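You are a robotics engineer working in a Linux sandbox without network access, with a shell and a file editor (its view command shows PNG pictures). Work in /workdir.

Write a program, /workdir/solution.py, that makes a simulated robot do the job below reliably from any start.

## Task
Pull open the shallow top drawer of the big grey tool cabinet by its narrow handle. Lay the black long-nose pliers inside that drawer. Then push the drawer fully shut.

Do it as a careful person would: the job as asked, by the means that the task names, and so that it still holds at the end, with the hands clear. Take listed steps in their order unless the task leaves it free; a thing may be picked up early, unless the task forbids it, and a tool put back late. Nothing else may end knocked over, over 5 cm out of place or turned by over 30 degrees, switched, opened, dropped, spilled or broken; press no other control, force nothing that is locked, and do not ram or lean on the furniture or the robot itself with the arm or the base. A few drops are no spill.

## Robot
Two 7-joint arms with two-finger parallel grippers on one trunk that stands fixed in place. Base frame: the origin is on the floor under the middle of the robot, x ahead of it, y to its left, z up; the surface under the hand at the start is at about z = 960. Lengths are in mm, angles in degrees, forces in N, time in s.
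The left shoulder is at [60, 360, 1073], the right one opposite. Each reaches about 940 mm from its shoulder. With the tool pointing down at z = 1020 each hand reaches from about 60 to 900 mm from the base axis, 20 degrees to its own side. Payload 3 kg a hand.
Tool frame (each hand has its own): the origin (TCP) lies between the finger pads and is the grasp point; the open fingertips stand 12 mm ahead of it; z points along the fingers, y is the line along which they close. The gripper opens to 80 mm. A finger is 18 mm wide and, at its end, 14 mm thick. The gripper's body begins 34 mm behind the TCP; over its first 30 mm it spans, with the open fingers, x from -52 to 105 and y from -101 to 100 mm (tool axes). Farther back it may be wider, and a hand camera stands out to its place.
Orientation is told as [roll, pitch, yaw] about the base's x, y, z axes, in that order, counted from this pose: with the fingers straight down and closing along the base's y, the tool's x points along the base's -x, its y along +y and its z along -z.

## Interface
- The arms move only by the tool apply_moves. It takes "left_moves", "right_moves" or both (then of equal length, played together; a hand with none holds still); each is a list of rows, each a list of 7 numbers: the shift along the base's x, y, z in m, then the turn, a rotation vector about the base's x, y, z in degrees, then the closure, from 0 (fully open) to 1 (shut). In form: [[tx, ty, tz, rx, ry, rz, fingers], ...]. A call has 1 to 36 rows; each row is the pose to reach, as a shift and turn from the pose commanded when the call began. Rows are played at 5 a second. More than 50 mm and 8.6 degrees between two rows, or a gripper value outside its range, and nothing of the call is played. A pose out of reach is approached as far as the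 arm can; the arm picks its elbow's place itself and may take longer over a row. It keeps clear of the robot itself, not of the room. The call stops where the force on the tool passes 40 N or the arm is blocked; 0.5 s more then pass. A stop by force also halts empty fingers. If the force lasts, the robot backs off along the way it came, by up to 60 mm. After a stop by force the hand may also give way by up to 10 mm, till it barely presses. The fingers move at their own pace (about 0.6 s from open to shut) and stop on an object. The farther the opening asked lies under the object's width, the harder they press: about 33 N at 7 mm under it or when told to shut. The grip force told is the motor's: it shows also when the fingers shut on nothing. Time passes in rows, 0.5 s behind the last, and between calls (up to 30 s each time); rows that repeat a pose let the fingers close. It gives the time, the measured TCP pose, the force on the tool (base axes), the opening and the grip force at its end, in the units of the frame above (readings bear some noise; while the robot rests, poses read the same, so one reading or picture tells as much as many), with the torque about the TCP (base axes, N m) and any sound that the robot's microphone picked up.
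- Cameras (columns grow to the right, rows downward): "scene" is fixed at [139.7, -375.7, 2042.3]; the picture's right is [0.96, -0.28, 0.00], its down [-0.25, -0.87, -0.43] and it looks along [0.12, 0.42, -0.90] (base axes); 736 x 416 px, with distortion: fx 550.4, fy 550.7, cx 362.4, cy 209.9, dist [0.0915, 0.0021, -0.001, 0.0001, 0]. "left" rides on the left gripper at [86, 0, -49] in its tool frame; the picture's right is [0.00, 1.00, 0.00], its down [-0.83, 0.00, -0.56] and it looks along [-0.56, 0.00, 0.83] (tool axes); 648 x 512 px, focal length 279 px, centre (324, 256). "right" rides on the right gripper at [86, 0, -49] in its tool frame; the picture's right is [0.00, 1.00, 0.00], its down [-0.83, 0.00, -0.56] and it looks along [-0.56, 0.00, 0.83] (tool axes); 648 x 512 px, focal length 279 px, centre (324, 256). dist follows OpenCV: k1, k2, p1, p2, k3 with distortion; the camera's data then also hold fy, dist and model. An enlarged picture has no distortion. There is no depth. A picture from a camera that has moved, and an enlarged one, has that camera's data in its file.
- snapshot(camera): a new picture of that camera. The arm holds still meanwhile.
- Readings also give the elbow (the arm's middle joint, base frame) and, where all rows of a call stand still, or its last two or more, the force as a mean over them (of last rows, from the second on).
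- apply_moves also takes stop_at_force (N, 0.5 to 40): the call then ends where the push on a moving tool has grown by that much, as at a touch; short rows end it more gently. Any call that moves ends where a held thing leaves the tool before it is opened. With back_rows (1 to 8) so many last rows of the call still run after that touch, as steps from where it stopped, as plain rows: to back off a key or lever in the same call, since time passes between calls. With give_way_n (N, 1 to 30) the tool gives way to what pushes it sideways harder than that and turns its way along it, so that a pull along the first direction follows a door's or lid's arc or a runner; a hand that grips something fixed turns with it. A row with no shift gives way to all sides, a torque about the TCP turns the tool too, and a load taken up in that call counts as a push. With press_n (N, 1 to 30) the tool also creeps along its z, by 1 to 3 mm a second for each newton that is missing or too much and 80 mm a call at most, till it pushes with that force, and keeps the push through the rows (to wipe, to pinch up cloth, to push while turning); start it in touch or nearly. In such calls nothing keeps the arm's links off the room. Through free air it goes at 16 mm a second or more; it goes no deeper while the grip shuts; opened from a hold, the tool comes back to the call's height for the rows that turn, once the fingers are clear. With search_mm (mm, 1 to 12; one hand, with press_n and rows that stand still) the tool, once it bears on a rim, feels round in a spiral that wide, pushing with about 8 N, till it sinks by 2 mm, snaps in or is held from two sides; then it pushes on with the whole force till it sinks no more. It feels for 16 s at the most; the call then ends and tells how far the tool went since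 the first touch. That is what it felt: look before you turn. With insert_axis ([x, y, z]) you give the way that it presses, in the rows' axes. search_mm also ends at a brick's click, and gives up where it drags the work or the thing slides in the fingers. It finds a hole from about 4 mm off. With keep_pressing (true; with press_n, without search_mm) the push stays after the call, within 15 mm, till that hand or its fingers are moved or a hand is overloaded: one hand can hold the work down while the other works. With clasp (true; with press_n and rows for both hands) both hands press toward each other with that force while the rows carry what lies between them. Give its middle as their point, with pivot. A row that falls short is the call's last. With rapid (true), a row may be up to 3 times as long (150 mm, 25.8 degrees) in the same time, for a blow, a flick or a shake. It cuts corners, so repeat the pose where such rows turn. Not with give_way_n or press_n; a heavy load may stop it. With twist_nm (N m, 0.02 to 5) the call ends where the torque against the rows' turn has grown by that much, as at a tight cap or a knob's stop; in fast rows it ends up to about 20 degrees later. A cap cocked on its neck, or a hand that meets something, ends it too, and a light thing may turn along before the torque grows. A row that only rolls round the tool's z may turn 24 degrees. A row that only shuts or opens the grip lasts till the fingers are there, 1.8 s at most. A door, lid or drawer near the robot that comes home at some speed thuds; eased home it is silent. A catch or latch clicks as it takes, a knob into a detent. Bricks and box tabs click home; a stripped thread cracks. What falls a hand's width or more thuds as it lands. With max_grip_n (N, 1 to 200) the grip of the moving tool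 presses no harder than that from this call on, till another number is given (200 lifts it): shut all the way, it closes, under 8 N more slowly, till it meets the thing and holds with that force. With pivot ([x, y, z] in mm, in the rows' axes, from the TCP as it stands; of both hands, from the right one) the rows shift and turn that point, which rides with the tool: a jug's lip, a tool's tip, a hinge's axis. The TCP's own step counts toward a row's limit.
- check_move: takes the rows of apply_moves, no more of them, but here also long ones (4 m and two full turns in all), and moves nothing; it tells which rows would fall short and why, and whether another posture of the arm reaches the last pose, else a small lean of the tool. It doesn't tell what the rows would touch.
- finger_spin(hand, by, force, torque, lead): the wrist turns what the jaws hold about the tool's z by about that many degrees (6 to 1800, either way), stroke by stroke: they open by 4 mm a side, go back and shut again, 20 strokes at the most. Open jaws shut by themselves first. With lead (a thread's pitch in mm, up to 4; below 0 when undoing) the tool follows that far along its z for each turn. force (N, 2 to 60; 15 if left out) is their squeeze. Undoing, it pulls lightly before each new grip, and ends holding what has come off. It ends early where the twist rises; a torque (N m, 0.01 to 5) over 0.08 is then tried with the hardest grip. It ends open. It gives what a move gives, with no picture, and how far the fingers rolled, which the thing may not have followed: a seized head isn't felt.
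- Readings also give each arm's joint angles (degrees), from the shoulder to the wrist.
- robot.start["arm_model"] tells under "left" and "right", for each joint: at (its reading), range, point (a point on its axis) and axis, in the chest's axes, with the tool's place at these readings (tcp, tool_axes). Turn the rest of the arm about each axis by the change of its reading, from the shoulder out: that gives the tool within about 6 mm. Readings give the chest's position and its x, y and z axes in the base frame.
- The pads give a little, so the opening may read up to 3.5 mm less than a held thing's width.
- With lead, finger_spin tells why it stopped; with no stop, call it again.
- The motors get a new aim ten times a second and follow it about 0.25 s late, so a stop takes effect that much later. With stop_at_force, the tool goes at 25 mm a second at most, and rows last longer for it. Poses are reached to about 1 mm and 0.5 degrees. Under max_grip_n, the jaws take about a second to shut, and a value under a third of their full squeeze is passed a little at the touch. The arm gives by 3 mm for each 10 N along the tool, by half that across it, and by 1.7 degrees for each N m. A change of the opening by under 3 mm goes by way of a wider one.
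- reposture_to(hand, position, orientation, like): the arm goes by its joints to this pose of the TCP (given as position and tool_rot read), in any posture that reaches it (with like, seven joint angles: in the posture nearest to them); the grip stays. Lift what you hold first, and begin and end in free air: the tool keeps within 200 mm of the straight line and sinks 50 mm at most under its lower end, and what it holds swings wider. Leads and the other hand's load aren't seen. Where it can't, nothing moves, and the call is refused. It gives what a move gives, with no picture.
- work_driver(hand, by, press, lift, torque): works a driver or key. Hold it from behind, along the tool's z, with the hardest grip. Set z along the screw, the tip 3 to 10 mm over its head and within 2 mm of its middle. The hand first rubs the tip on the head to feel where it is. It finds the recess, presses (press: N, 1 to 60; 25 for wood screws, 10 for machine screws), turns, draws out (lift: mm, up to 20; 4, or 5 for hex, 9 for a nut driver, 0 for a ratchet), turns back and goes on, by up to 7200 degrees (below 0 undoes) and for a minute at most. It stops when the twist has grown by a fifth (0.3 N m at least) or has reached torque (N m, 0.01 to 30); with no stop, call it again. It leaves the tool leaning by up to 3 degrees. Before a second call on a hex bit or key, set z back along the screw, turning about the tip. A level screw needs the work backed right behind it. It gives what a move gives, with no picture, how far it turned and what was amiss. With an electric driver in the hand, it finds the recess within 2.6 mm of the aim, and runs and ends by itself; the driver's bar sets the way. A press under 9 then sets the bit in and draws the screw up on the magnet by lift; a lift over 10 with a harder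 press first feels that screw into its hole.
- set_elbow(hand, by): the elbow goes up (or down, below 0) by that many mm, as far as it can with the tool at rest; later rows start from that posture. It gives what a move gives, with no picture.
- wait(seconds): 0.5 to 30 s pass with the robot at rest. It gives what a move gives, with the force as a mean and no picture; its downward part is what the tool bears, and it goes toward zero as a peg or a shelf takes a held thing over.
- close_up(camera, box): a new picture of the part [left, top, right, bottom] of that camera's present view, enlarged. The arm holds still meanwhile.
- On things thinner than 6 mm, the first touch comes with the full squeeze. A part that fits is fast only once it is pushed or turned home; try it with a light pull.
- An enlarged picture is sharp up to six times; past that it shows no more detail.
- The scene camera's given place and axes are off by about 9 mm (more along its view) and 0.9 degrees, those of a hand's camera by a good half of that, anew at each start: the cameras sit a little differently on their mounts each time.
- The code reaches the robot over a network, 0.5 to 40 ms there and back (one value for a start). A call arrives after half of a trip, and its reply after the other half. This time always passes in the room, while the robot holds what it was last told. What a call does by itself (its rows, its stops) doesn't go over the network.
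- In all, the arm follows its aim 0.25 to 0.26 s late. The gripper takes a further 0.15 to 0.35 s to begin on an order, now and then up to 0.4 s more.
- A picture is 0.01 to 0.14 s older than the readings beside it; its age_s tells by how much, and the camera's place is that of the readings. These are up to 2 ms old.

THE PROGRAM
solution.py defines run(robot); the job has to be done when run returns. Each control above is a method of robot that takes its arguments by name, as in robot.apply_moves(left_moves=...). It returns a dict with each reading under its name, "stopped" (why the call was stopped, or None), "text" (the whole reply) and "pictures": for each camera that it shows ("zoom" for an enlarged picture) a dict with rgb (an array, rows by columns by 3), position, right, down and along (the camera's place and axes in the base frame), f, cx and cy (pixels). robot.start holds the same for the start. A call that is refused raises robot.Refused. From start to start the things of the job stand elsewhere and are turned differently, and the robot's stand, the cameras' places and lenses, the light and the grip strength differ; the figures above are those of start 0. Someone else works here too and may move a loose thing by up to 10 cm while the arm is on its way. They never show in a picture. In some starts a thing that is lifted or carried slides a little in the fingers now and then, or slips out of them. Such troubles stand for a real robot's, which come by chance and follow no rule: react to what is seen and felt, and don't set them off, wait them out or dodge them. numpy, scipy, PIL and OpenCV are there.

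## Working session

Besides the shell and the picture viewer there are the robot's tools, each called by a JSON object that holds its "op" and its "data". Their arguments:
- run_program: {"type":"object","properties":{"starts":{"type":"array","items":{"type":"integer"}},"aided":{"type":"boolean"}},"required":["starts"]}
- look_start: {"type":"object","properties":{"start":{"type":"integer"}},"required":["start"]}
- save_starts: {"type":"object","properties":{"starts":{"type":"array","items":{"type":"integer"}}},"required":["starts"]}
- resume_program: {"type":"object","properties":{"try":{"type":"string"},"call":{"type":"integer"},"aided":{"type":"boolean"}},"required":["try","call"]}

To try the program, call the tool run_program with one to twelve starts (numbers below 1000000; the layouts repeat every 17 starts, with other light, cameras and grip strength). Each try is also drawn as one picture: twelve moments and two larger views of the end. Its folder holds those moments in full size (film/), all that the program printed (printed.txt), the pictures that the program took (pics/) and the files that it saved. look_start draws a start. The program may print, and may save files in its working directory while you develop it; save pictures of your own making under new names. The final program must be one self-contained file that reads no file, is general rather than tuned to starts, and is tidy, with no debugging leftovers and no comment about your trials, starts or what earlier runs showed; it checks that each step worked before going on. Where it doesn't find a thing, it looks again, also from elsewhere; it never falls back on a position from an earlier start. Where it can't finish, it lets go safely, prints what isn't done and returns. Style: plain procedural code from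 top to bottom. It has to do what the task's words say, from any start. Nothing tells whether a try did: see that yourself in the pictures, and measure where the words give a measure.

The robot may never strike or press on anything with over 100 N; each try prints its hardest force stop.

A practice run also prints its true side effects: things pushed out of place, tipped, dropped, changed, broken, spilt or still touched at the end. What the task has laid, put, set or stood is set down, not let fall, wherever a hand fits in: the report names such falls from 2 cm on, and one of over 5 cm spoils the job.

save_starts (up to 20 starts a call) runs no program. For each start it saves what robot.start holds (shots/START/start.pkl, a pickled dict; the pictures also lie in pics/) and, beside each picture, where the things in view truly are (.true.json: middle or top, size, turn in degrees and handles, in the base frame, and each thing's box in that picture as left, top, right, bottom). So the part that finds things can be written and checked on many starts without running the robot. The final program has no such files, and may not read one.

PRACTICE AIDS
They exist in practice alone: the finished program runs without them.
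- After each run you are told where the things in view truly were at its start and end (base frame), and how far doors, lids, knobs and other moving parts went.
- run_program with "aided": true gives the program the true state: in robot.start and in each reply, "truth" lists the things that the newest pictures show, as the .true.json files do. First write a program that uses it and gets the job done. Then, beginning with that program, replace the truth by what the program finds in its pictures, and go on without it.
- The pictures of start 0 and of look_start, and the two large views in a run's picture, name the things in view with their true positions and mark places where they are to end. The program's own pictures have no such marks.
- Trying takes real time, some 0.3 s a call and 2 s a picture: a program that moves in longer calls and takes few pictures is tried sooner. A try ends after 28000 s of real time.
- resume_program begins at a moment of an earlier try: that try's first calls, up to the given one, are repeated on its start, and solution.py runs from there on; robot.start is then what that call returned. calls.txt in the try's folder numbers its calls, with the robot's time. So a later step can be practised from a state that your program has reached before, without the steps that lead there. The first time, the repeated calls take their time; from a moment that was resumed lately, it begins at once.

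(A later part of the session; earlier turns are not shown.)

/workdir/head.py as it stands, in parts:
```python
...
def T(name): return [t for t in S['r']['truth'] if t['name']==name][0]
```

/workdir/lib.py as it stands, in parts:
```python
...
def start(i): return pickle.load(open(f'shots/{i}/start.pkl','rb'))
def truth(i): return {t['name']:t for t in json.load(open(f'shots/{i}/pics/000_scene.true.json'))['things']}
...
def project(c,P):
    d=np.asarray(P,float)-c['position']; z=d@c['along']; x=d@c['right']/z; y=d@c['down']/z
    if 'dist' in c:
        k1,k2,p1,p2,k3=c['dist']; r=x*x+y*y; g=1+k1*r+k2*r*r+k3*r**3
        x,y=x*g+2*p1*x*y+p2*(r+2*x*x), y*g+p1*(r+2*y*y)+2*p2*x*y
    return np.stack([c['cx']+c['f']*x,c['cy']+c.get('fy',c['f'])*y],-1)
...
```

```bash
cd /workdir
mkdir -p src; cat > src/a_head.py <<'E'
"""Open the tool cabinet's top drawer, lay the long-nose pliers in it and shut it again.

Lengths are in mm and angles in degrees. A tool pose is a position and [roll, pitch, yaw].
The cabinet's own frame has its origin on the floor under the middle of the shut handle's
front face, with x into the cabinet and y to the left.
"""
import itertools

import cv2
import numpy as np
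from scipy import ndimage, optimize
from scipy.spatial.transform import Rotation

# The robot.
DOWN = np.diag([-1.0, 1.0, -1.0])
SIDE = {"left": 1.0, "right": -1.0}
SHOULDER = {"left": np.array([60.0, 360.0, 1073.0]), "right": np.array([60.0, -360.0, 1073.0])}
FULL_GAP = 80.0
# The black pad's outline as the hand camera sees it: tool x, outward from its face, tool z.
PAD = np.array([[9, 9.5, 10], [9, 0, 10], [-9, 0, 10], [-9, 0, -8], [-9, 9, -10], [9, 12, -9]], float)

# The cabinet.
MAT_Z, RIM_Z, HANDLE_Z, FLOOR_Z, WALL_Z = 960.0, 968.0, 916.0, 852.0, 928.0
MAT_FRONT, MAT_BACK, MAT_HALF = 43.5, 480.5, 328.0
FACE_X, INSIDE_X, INSIDE_HALF, HANDLE_HALF, LIP_HEIGHT = 35.0, 52.0, 296.0, 290.0, 24.0

# One half of the pliers, as lines about the rivet with the nose along x.
PLIERS_HALF = [
    [(-10, 11), (-22, 15)],
    [(-22, 19), (-40, 24), (-60, 27.5), (-80, 29), (-100, 28.3), (-120, 25.5), (-126, 19.5),
     (-120, 13.5), (-100, 15), (-80, 16), (-60, 14), (-40, 9.5), (-26, 6), (-22, 19)],
    [(-24, 7.5), (-10, 4.5)],
    [(-6, -10.5), (0, -11.3), (13, -11.5), (52, -1.5)],
    [(14, -1.5), (15, -7.5), (30, -4.5)],
    [(3.6, 0), (2.5, 2.5), (0, 3.6), (-2.5, 2.5), (-3.6, 0)],
]
PLIERS_MIDDLE = 6.5
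E
cat > src/b_see.py <<'E'


# ---------------------------------------------------------------- geometry

def turn_z(yaw):
    return Rotation.from_euler("z", yaw, degrees=True).as_matrix()


def tool_axes(angles):
    return Rotation.from_euler("xyz", angles, degrees=True).as_matrix() @ DOWN


def wrap(angle):
    return (angle + 180.0) % 360.0 - 180.0


def frame(origin, yaw):
    return {"origin": np.array(origin, float), "yaw": float(yaw), "axes": turn_z(yaw)}


def to_base(place, points):
    return np.asarray(points, float) @ place["axes"].T + place["origin"]


def to_local(place, points):
    return (np.asarray(points, float) - place["origin"]) @ place["axes"]


def grid(xs, ys, z):
    return np.stack(np.broadcast_arrays(xs[:, None], ys[None, :], float(z)), -1)


def along_line(corners, spacing):
    """Evenly spread points on a polyline, and the line's direction at each."""
    points, directions = [], []
    corners = np.asarray(corners, float)
    for a, b in zip(corners[:-1], corners[1:]):
        length = np.linalg.norm(b - a)
        n = max(1, round(length / spacing))
        points += [a + (b - a) * (k + 0.5) / n for k in range(n)]
        directions += [(b - a) / length] * n
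    return np.array(points), np.array(directions)


def pliers_half(side, yaw, spacing=3.0):
    """Outline of one half of the pliers: points and directions as complex numbers."""
    lines = [along_line(line, spacing) for line in PLIERS_HALF]
    turn = np.exp(1j * np.radians(yaw))
    return [np.vstack(part) @ [1, side * 1j] * turn for part in zip(*lines)]


def pliers_outline(yaw, spread, spacing=3.0):
    halves = [pliers_half(side, yaw - side * spread / 2, spacing) for side in (1, -1)]
    return [np.concatenate(part) for part in zip(*halves)]


def pliers_points(pliers):
    flat = pliers_outline(0.0, pliers["spread"], 4.0)[0]
    return to_base(pliers, np.c_[flat.real, flat.imag, np.zeros(len(flat))])


# ---------------------------------------------------------------- pictures

def project(view, points):
    ray = np.asarray(points, float) - view["position"]
    depth = np.maximum(ray @ view["along"], 1.0)
    return np.stack([view["cx"] + view["f"] * (ray @ view["right"]) / depth,
                     view["cy"] + view["f"] * (ray @ view["down"]) / depth], -1)


def sample(image, pixels):
    pixels = pixels.astype(np.float32)
    return cv2.remap(image, pixels[..., 0], pixels[..., 1], cv2.INTER_LINEAR)


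def log_grey(rgb):
    return np.log(rgb.astype(np.float32).mean(2) + 8.0)


def camera_error(picture, position, angles, gap):
    """How far the hand camera sits from its given place, in its own axes, by the pads it sees."""
    grey = cv2.GaussianBlur(log_grey(picture["rgb"]), (0, 0), 0.8)
    axes = np.array([picture["right"], picture["down"], picture["along"]])
    outline = along_line(np.vstack([PAD, PAD[:1]]), 1.5)[0] + [0, gap / 2, 0]
    pads = np.array([outline * [1, -1, 1], outline]) @ tool_axes(angles).T + position
    flat = project(picture, pads)
    step = np.roll(flat, -1, 1) - np.roll(flat, 1, 1)
    outward = step[..., ::-1] * [1, -1] / np.linalg.norm(step, axis=2, keepdims=True)
    outward *= np.sign(((flat - flat.mean(1, keepdims=True)) * outward).sum((1, 2)))[:, None, None]
    pads, outward = (pads.reshape(-1, 3) - picture["position"]) @ axes.T, outward.reshape(-1, 2)
    best = np.zeros(3)
    for reach, spacing, width in ((15, 1.25, 3.5), (2, 0.4, 1.8), (0.6, 0.15, 1.2)):
        steps = np.arange(-reach, reach + 1e-6, spacing)
        trials = best + np.array(list(itertools.product(steps, repeat=3)))
        seen = pads - trials[:, None]
        pixels = seen[..., :2] / seen[..., 2:] * picture["f"] + [picture["cx"], picture["cy"]]
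        rise = sample(grey, pixels + width * outward) - sample(grey, pixels - width * outward)
        scores = np.tanh(rise / 0.7).mean(1)
        best = trials[scores.argmax()]
    return best, float(scores.max())


def make_view(picture, error, position, angles, gap):
    """A picture with the camera's place corrected and the hand's own fingers masked out."""
    view = dict(picture, grey=log_grey(picture["rgb"]))
    view["position"] = picture["position"] + error @ [picture["right"], picture["down"], picture["along"]]
    view["clear"] = np.zeros(view["grey"].shape, np.float32)
    view["clear"][2:-2, 2:-2] = 1.0
    parts = [itertools.product((-20, 20), (-90, 90), (-32,))]
    for side in (1, -1):
        tip = itertools.product((-10, 10), (side * (gap / 2 - 1.5), side * (gap / 2 + 16)), (13, -10))
        root = itertools.product((-12, 12), (side * (gap / 2 + 4), side * (gap / 2 + 28)), (-34,))
        parts.append([*tip, *root])
    for part in parts:
        pixels = project(view, np.array(list(part), float) @ tool_axes(angles).T + position)
        cv2.fillConvexPoly(view["clear"], cv2.convexHull(pixels.astype(np.int32)), 0.0)
    return view


def flatten(view, points):
    """The view's log brightness at these points, and where it shows them."""
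    pixels = project(view, points)
    return sample(view["grey"], pixels), sample(view["clear"], pixels) > 0.99


def mat_scores(views, poses, width):
    """How well a dark mat inside a bright rim fits the views, for cabinet poses (x, y, yaw)."""
    corners = [(MAT_FRONT, -MAT_HALF), (MAT_BACK, -MAT_HALF), (MAT_BACK, MAT_HALF), (MAT_FRONT, MAT_HALF)]
    points, directions = along_line(corners + corners[:1], 22.0)
    points, outward = points @ [1, 1j], directions @ [1, 1j] * -1j
    turn, shift = np.exp(1j * np.radians(poses[:, 2:])), poses[:, :1] + 1j * poses[:, 1:2]
    total, count = 0.0, 0.0
    for view in views:
        rings = [(points + side * width * outward) * turn + shift for side in (1, -1)]
        (outer, a), (inner, b) = [
            flatten(view, np.stack(np.broadcast_arrays(ring.real, ring.imag, RIM_Z), -1)) for ring in rings]
        total = total + (np.tanh((outer - inner) / 0.8) * (a & b)).sum(1)
        count = count + (a & b).sum(1)
    return total / np.maximum(count, 0.5 * len(points) * len(views))


def find_cabinet(views):
    """The cabinet's frame from the mat on its top, or None."""
    coarse = np.array(list(itertools.product(range(300, 800, 16), range(-700, 700, 16), range(-24, 25, 4))), float)
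    scores = np.concatenate([mat_scores(views, part, 14.0) for part in np.array_split(coarse, 8)])
    results = []
    for best in coarse[np.argsort(-scores)[:4]]:
        for spacing, width in ((5.0, 8.0), (2.0, 4.0), (0.6, 2.5)):
            trials = best + np.array(list(itertools.product(range(-4, 5), repeat=3))) * [spacing, spacing, spacing / 6]
            scores = mat_scores(views, trials, width)
            best = trials[scores.argmax()]
        results.append((float(scores.max()), *best))
    score, x, y, yaw = max(results)
    return dict(frame([x, y, 0.0], yaw), score=score) if score > 0.3 else None


def edge_field(view, points, blur):
    """Edge directions on a grid of points, as doubled angles whose size saturates with contrast."""
    grey, seen = flatten(view, points)
    slope = ndimage.gaussian_filter(grey, blur, order=(1, 0)) + 1j * ndimage.gaussian_filter(grey, blur, order=(0, 1))
    seen = ndimage.binary_erosion(seen, iterations=2)
    power = np.abs(slope) ** 2
    floor = 3.0 * np.median(power[seen]) + 2e-5 if seen.any() else 1.0
    return (-slope ** 2 / (power + floor) * seen).astype(np.complex64), seen


def outline_score(field, seen, points, directions):
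    """How well outline points (complex, in cells of the field) lie along its edges."""
    cells = np.array([points.real, points.imag])
    fit = (ndimage.map_coordinates(field, cells, order=1) * np.conj(directions) ** 2).real
    visible = ndimage.map_coordinates(seen, cells, order=0)
    return fit.sum() / max(visible.sum(), 0.7 * len(points))


def refine_pliers(view, guess):
    """The pliers' pose that fits the view best near a guess, with its score."""
    points = to_base(guess, grid(np.arange(-165.0, 90), np.arange(-90.0, 90), 0))
    best = np.array([0.0, 0.0, 0.0, guess["spread"]])
    for blur, size in ((2.2, 3.0), (1.0, 1.0)):
        field, seen = edge_field(view, points, blur)

        def misfit(x):
            outline, directions = pliers_outline(x[2], np.clip(x[3], 0, 30))
            return -outline_score(field, seen, outline + complex(165 + x[0], 90 + x[1]), directions)

        simplex = best + np.vstack([np.zeros(4), size * np.eye(4)])
        fit = optimize.minimize(misfit, best, method="Nelder-Mead",
                                options={"initial_simplex": simplex, "xatol": 0.15, "fatol": 1e-3})
        best = fit.x
    found = frame(to_base(guess, [best[0], best[1], 0]), wrap(guess["yaw"] + best[2]))
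    return dict(found, spread=float(np.clip(best[3], 0, 30)), score=-float(fit.fun))


def search_pliers(view, place, x_range, y_range, z, yaws=range(0, 360, 3)):
    """The best fit of the pliers with their rivet in a rectangle of the frame `place`."""
    cell, border, bins = 2.0, 68, 16
    xs, ys = [np.arange(low - border * cell, high + border * cell, cell) for low, high in (x_range, y_range)]
    field, _ = edge_field(view, to_base(place, grid(xs, ys, z)), 0.9)
    responses = [cv2.GaussianBlur((field * np.exp(-2j * np.pi * k / bins)).real.astype(np.float32), (0, 0), 0.7)
                 for k in range(bins)]
    rows, columns = len(xs) - 2 * border, len(ys) - 2 * border
    halves = {}

    def half_score(side, yaw):
        if (side, yaw % 360) not in halves:
            points, directions = pliers_half(side, yaw, 6.0)
            total = np.zeros((rows, columns), np.float32)
            for point, direction in zip(points / cell + border * (1 + 1j), directions):
                i, j = round(point.real), round(point.imag)
                total += responses[round(np.angle(direction) / np.pi * bins) % bins][i:i + rows, j:j + columns]
            halves[side, yaw % 360] = total / len(points)
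        return halves[side, yaw % 360]

    peaks = []
    for yaw, spread in itertools.product(yaws, range(0, 31, 3)):
        scores = half_score(1, yaw) + half_score(-1, yaw + spread)
        i, j = np.unravel_index(scores.argmax(), scores.shape)
        peaks.append((scores[i, j] - 0.002 * spread, xs[i + border], ys[j + border], yaw + spread / 2, spread))
    guesses = []
    for _, x, y, yaw, spread in sorted(peaks, reverse=True):
        guess = dict(frame(to_base(place, [x, y, z]), place["yaw"] + yaw), spread=spread)
        if len(guesses) < 3 and all(np.linalg.norm(guess["origin"] - other["origin"]) > 8 for other in guesses):
            guesses.append(guess)
    return max((refine_pliers(view, guess) for guess in guesses), key=lambda found: found["score"])
E
cat > t2.py <<'E'
from lib import start,truth
exec(open('src/a_head.py').read()+open('src/b_see.py').read())
import time
np.set_printoptions(suppress=True,precision=1,linewidth=150)
# pad model from one picture, then centred on the mean of all
d=start(1); c=d['pictures']['left']
pix=[(146,357),(179,357),(190,376),(188,395),(179,412),(170,436),(142,437),(117,407)]
xs=[9,9,-2,-7,-9,-9,-9,9]
def build(err):
    pos=c['position']+err@np.array([c['right'],c['down'],c['along']]); o=[]
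    for (u,v),x in zip(pix,xs):
        r=c['along']+(u-324)/c['f']*c['right']+(v-256)/c['f']*c['down']
        a=(pos-d['left_position'])@DOWN; r=r@DOWN; p=a+r*(x-a[0])/r[0]; o.append([p[0],-p[1]-d['left_finger_gap']/2,p[2]])
    return np.array(o)
err=np.zeros(3)
for it in range(2):
    PAD=build(err); E=[]
    for i in range(17):
        s=start(i)
        for h in SIDE:
            e,sc=camera_error(s['pictures'][h],s[h+'_position'],s[h+'_tool_rot'],s[h+'_finger_gap']); E.append([*e,sc*10])
    E=np.array(E); print(E.mean(0),E.std(0)); err=err-E[:,:3].mean(0)
PAD=build(err); print(PAD.round(1).tolist()); print(E.reshape(17,8))
E
time python3 t2.py
```

```text
[ 0.1  0.2 -8.7  3.3] [7.5 5.7 5.6 0.7]
[ 1.4 -3.2 -6.4  3.9] [3.6 3.4 7.  0.3]
[[9.0, 11.1, 10.0], [9.0, 2.1, 10.0], [-2.0, 2.6, 11.4], [-7.0, 3.3, 8.3], [-9.0, 4.9, 4.3], [-9.0, 4.6, -2.1], [-9.0, 12.1, -2.4], [9.0, 10.7, -3.5]]
[[  6.9  -7.3 -15.7   4.1   2.3  -0.7  -4.8   4.1]
 [  7.8  -9.5  -4.8   3.1   0.8  -1.3  -0.    3.8]
 [  6.9   3.2 -15.6   2.9  -1.3  -6.    8.8   3.7]
 [  3.9  -4.1 -10.2   4.2  -2.   -2.3 -10.3   4.1]
 [  2.1  -3.9 -13.7   3.9   2.7  -3.8 -13.5   4.2]
 [ -0.6  -3.   -1.5   3.9   2.7  -4.6  -9.2   4. ]
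 [  7.1  -3.   -2.4   3.9  -0.1   2.8 -16.2   3.7]
 [  1.2  -3.8  -7.3   4.2   1.2  -6.8 -16.1   4.2]
 [ -0.7  -2.4  -5.1   4.   -1.7  -9.9  -4.2   3.7]
 [ -1.1  -4.9  10.4   3.1  -0.    0.1 -11.7   4.1]
 [  2.1  -1.  -17.1   4.2   1.5   5.8   1.5   4. ]
 [ -6.2  -5.1  -3.8   3.9   0.1  -5.9 -11.2   4.1]
 [  6.2  -3.9  -0.6   3.8   1.5  -1.5  -0.2   3.9]
 [ -5.7  -4.2   3.3   3.8   3.5   0.9  -3.2   3.9]
 [  3.5  -6.6  -2.3   3.6   2.2  -4.9 -10.9   4. ]
 [ -2.8  -1.4   2.1   3.8  -0.1  -6.5 -10.2   4. ]
 [  8.2   0.4 -11.8   3.8  -4.3  -5.5  -9.1   4.1]]
real	0m13.655s
user	0m12.463s
sys	0m2.351s
```

```bash
cd /workdir; cat > t2b.py <<'E'
exec(open('t2.py').read().split('err=np.zeros(3)')[0])
PAD=build(np.zeros(3)); print(PAD); a=[]
for i,h in ((1,'left'),(2,'right'),(6,'right')):
    s=start(i); p=s['pictures'][h]
    e,sc=camera_error(p,s[h+'_position'],s[h+'_tool_rot'],s[h+'_finger_gap']); print(e,sc)
    v=make_view(p,e,s[h+'_position'],s[h+'_tool_rot'],80); im=p['rgb'][:,:,::-1].copy()
    for sg in (1,-1):
        uv=project(v,((PAD+[0,40,0])*[1,sg,1])@DOWN+s[h+'_position']); cv2.polylines(im,[uv.round().astype(np.int32)],True,(0,255,0))
    a.append(im[310:460,90:560])
cv2.imwrite('pics/a.png',np.hstack(a))
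E
python3 t2b.py
```

```text
[[ 9.  17.7  7.2]
 [ 9.   7.2  7.2]
 [-2.   6.8  7.6]
 [-7.   7.3  3.7]
 [-9.   8.9 -0.9]
 [-9.   8.6 -8.2]
 [-9.  17.1 -8.5]
 [ 9.  17.3 -8.6]]
[  8.3  -5.2 -10.6] 0.3864442706108093
[-1.4 -5.9  0.4] 0.3751956820487976
[ -6.6   9.4 -12.8] 0.29163119196891785
```

View /workdir/pics/a.png

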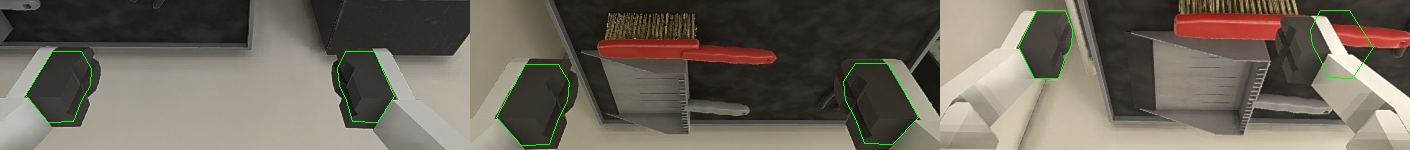

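```bash
cd /workdir; sed -i 's/^err=np.zeros(3)/err=np.zeros(3)+[5.6,-2,4]/; s/range(2):/range(3):/' t2.py; python3 t2.py
```

```text
[ 1.3 -1.4 -2.8  4.2] [3.3 3.1 6.9 0.7]
[ 1.3 -0.8 -1.6  4.1] [3.2 3.2 6.8 0.5]
[ 1.2 -0.7 -1.7  4. ] [3.2 3.1 6.9 0.4]
[[9.0, 11.2, 10.5], [9.0, 1.5, 10.5], [-2.0, 1.6, 11.4], [-7.0, 2.3, 8.0], [-9.0, 3.9, 3.8], [-9.0, 3.6, -3.0], [-9.0, 11.5, -3.3], [9.0, 10.8, -4.0]]
[[  6.5  -4.7 -10.2   4.1   2.2   1.9  -0.2   4.5]
 [  7.5  -5.2   0.7   3.9   0.8   1.2   4.5   3.8]
 [  3.3   2.9 -16.8   5.2  -1.3  -3.   12.7   3.8]
 [  3.5  -1.6  -5.    4.2  -2.1   0.3  -5.2   4.6]
 [  2.1  -1.4  -8.3   4.    2.5  -1.2  -8.1   3.9]
 [ -0.6  -0.5   3.    3.9   2.5  -2.1  -4.2   4.2]
 [  6.5  -0.5   2.1   4.2   0.2   6.8  -9.8   3.7]
 [  1.1  -1.3  -2.5   4.7   1.2  -4.2 -10.7   4. ]
 [ -0.6   0.1  -0.2   3.6  -1.5  -6.7   0.5   3.9]
 [ -1.2  -2.3  14.1   3.3  -0.    2.3  -6.5   3.5]
 [  2.1   1.4 -11.7   3.8   1.4   8.    5.8   4.2]
 [ -5.8  -2.3   1.    4.2   0.1  -3.2  -6.2   4.2]
 [  5.8  -1.3   4.    4.2   1.4   0.9   4.2   3.8]
 [ -5.2  -1.3   7.6   4.1   2.8   2.3   0.7   3.5]
 [  3.3  -3.8   2.2   3.8   1.9  -2.4  -5.9   4.2]
 [ -2.7   1.2   6.5   4.1  -0.3  -3.6  -5.1   4.5]
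 [  7.7   2.6  -6.7   4.1  -4.   -2.8  -3.9   3.9]]
```

```bash
cd /workdir; cat > t2.py <<'E'
from lib import start,truth
exec(open('src/a_head.py').read()+open('src/b_see.py').read())
np.set_printoptions(suppress=True,precision=1,linewidth=150)
d=start(1); c=d['pictures']['left']
pix=[(146,357),(179,357),(190,376),(188,395),(179,412),(170,436),(142,437),(117,407)]
xs=[9,9,-2,-7,-9,-9,-9,9]
def build(err):
    pos=c['position']+err@np.array([c['right'],c['down'],c['along']]); o=[]
    for (u,v),x in zip(pix,xs):
        r=c['along']+(u-324)/c['f']*c['right']+(v-256)/c['f']*c['down']
        a=(pos-d['left_position'])@DOWN; r=r@DOWN; p=a+r*(x-a[0])/r[0]; o.append([p[0],-p[1]-d['left_finger_gap']/2,p[2]])
    return np.array(o)
for ex in (3,5,6,7,8,9,10,11):
    PAD=build(np.array([ex,-2,4.])); print(ex,camera_error(c,d['left_position'],d['left_tool_rot'],d['left_finger_gap']))
E
python3 t2.py
```

```text
3 (array([ 7.9, -7.8, -4.6]), 0.3913607895374298)
5 (array([ 7.7, -3.5,  0.8]), 0.4375317394733429)
6 (array([ 7.3, -2.9,  2.2]), 0.5050485134124756)
7 (array([ 7.2, -2. ,  3.9]), 0.5733959674835205)
8 (array([ 7.2, -1.1,  5.4]), 0.5854453444480896)
9 (array([ 7.1, -0.1,  7.1]), 0.5319677591323853)
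10 (array([6.9, 1. , 8.8]), 0.45681339502334595)
11 (array([ 6.8,  1.9, 10.2]), 0.37808969616889954)
```

```bash
cd /workdir; sed -i '/^for ex in/,$d' t2.py; cat >> t2.py <<'E'
err=np.array([7.4,-2,4.])
for it in range(3):
    PAD=build(err); E=[]
    for i in range(17):
        s=start(i)
        for h in SIDE:
            e,sc=camera_error(s['pictures'][h],s[h+'_position'],s[h+'_tool_rot'],s[h+'_finger_gap']); E.append([*e,sc*10])
    E=np.array(E); print(err,E.mean(0),E.std(0),PAD.round(1).tolist()); err=err-E[:,:3].mean(0)*[0,1,1]
print(E.reshape(17,8))
E
python3 t2.py
```

```text
[ 7.4 -2.   4. ] [ 2.   0.3 -0.2  4.2] [3.9 3.5 6.7 1. ] [[9.0, 9.9, 11.2], [9.0, -0.6, 11.2], [-2.0, -0.9, 11.7], [-7.0, -0.4, 7.8], [-9.0, 1.2, 3.2], [-9.0, 0.9, -4.0], [-9.0, 9.4, -4.3], [9.0, 9.4, -4.5]]
[ 7.4 -2.3  4.2] [ 1.4 -0.3 -0.   4.2] [3.4 3.3 6.7 1. ] [[9.0, 10.0, 11.6], [9.0, -0.5, 11.6], [-2.0, -0.9, 12.1], [-7.0, -0.4, 8.2], [-9.0, 1.3, 3.6], [-9.0, 0.9, -3.7], [-9.0, 9.4, -3.9], [9.0, 9.5, -4.1]]
[ 7.4 -1.9  4.2] [2.  0.3 0.  4.2] [3.9 3.6 6.7 1. ] [[9.0, 9.8, 11.2], [9.0, -0.7, 11.2], [-2.0, -1.0, 11.7], [-7.0, -0.5, 7.9], [-9.0, 1.1, 3.2], [-9.0, 0.8, -4.0], [-9.0, 9.3, -4.2], [9.0, 9.3, -4.5]]
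[[  6.2  -4.   -8.2   3.8   2.2   2.1   1.7   6.3]
 [  7.2  -1.7   4.6   5.9   1.    2.1   6.2   4.9]
 [  3.2   3.5 -14.2   5.2  -1.3  -2.4  14.    4.8]
 [  3.5  -0.9  -3.1   3.7  -2.    0.8  -3.2   5.6]
 [  1.9  -0.   -6.    3.5   2.3  -0.4  -6.1   3.6]
 [ -0.6   0.1   4.8   4.2   2.5  -1.1  -2.2   4.1]
 [  6.4  -0.    4.    3.4   0.2   7.7  -7.5   4.2]
 [  1.   -0.8  -0.6   3.7   0.8  -4.2  -9.3   3.1]
 [ -0.5   1.1   1.7   4.   -1.7  -6.1   2.3   5.6]
 [ -1.   -0.9  15.6   4.3  -0.2   3.9  -4.3   2.5]
 [  1.9   2.1  -9.4   2.6   1.4   8.5   7.7   5.4]
 [ 15.    8.5   0.8   2.9   0.5  -3.2  -4.8   4.2]
 [  5.6  -0.9   5.7   3.7   1.4   1.8   6.    3.4]
 [ -5.   -0.6   9.2   3.7   3.2   4.3   3.4   4.8]
 [  8.5  -7.   -3.4   2.8   1.9  -1.5  -3.6   5. ]
 [ -2.7   1.3   7.8   4.3  -0.3  -3.   -3.    5.8]
 [  7.2   3.5  -4.4   3.4  -3.9  -2.1  -2.1   3.6]]
```

```bash
cd /workdir; python3 - <<'E'
import re
s=open('src/a_head.py').read()
s=re.sub(r'PAD = np.array.*\n','PAD = np.array([[9, 9.9, 11.4], [9, -0.6, 11.4], [-2, -0.9, 11.9], [-7, -0.4, 8.0],\n                [-9, 1.2, 3.4], [-9, 0.9, -3.9], [-9, 9.4, -4.1], [9, 9.4, -4.3]])\n',s)
open('src/a_head.py','w').write(s)
E
cat > t3.py <<'E'
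from lib import start,truth
exec(open('src/a_head.py').read()+open('src/b_see.py').read())
import time
np.set_printoptions(suppress=True,precision=1,linewidth=150)
for i in range(17):
    s=start(i); T=truth(i); V={}; V0={}
    for h in SIDE:
        a=(s[h+'_position'],s[h+'_tool_rot'],s[h+'_finger_gap'])
        e,sc=camera_error(s['pictures'][h],*a); V[h]=make_view(s['pictures'][h],e,*a); V0[h]=make_view(s['pictures'][h],0*e,*a)
    t=time.time(); cab=find_cabinet(list(V.values())); t1=time.time()-t
    hx,yc,_=T['top tool cabinet drawer']['handles'][0]
    o=f"{i} cab {cab['origin'][:2]-[hx-2.5,yc]} {cab['yaw']:.1f} {cab['score']:.2f} {t1:.1f}s" if cab else f'{i} none'
    cab=frame([hx-2.5,yc,0],0)
    t=time.time(); p=search_pliers(V['left'],cab,(MAT_FRONT,MAT_BACK),(-MAT_HALF,MAT_HALF),966.5); t1=time.time()-t
    if 'pliers handle' in T:
        pv=np.array(T['pliers handle']['pivot'][:2]); q=refine_pliers(V0['left'],p)
        o+=f" | {p['origin'][:2]-pv} uncal {q['origin'][:2]-pv}"
    print(o,f"yaw {wrap(p['yaw']-T['long-nose pliers']['yaw']):.1f} spread {p['spread']:.1f} score {p['score']:.2f} {t1:.1f}s")
E
python3 t3.py
```

```text
0 cab [-1.3  0.2] 0.4 0.58 1.5s | [-0.2 -0.9] uncal [ 5.4 -6.4] yaw 0.9 spread 0.0 score 0.78 2.0s
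1 cab [-4.3  3.8] -0.2 0.66 1.6s | [-3.7 -1.1] uncal [-0.7 -9.6] yaw -0.7 spread 0.2 score 0.71 1.9s
2 cab [-2.5  5.2] 0.0 0.67 1.4s yaw 92.9 spread 11.6 score 0.34 1.8s
3 cab [-0.7  2.8] 0.0 0.60 1.4s | [ 4.8 -0.6] uncal [ 4.3 -3.5] yaw -0.2 spread 0.6 score 0.77 1.9s
4 cab [-0.1  2.2] -0.1 0.53 1.5s yaw 0.2 spread 0.6 score 0.66 1.9s
5 cab [-0.9  4.2] -0.1 0.59 1.5s | [ 1.1 -1.1] uncal [ 2.  -1.7] yaw -0.3 spread 0.0 score 0.77 2.1s
6 cab [-2.1  3.6] -0.4 0.53 1.6s | [ 2.9 -1.7] uncal [-4.8  1.4] yaw 0.1 spread 0.0 score 0.82 1.9s
7 cab [-0.3  4.6] 0.0 0.60 1.4s | [12.3  1.1] uncal [13.3  0.2] yaw -0.4 spread 0.8 score 0.70 1.6s
8 cab [-1.7  1.6] 0.2 0.64 1.4s | [ 4.1 -3.3] uncal [ 3.5 -3.4] yaw -0.2 spread 1.0 score 0.75 1.6s
9 cab [0.1 3.2] -0.2 0.54 1.5s | [ 6.  -2.8] uncal [ 2.2 -2.3] yaw 1.7 spread 0.0 score 0.75 1.8s
10 cab [-2.9 -0.2] 0.1 0.57 1.4s | [-6.9 -1.9] uncal [-14.1  -2.9] yaw 0.5 spread 0.0 score 0.75 1.9s
11 cab [-3.1  1.2] 0.3 0.58 1.5s | [ 0.2 -0.7] uncal [4.  4.7] yaw -0.2 spread 0.0 score 0.81 2.2s
12 cab [-2.1 -0.8] 0.1 0.48 1.5s | [ 3.  -6.6] uncal [  9.5 -14.3] yaw -0.8 spread 0.4 score 0.72 1.7s
13 cab [-1.5  3.2] -0.4 0.67 1.4s | [ 3.  -1.7] uncal [10.4  2. ] yaw -0.5 spread 0.5 score 0.82 2.0s
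14 cab [-1.1  4.4] -0.2 0.42 1.5s | [-3.6  0.7] uncal [-1.6 -7.3] yaw -0.3 spread 0.5 score 0.76 2.0s
15 cab [-3.3  2. ] 0.0 0.65 1.4s | [-2.4 -1.2] uncal [-0.5  1.1] yaw -0.2 spread 0.0 score 0.78 1.8s
16 cab [-3.7  2.8] 0.1 0.55 1.6s | [-2.3 -1.7] uncal [-7.2 -7.1] yaw -0.7 spread 0.0 score 0.79 2.0s
```

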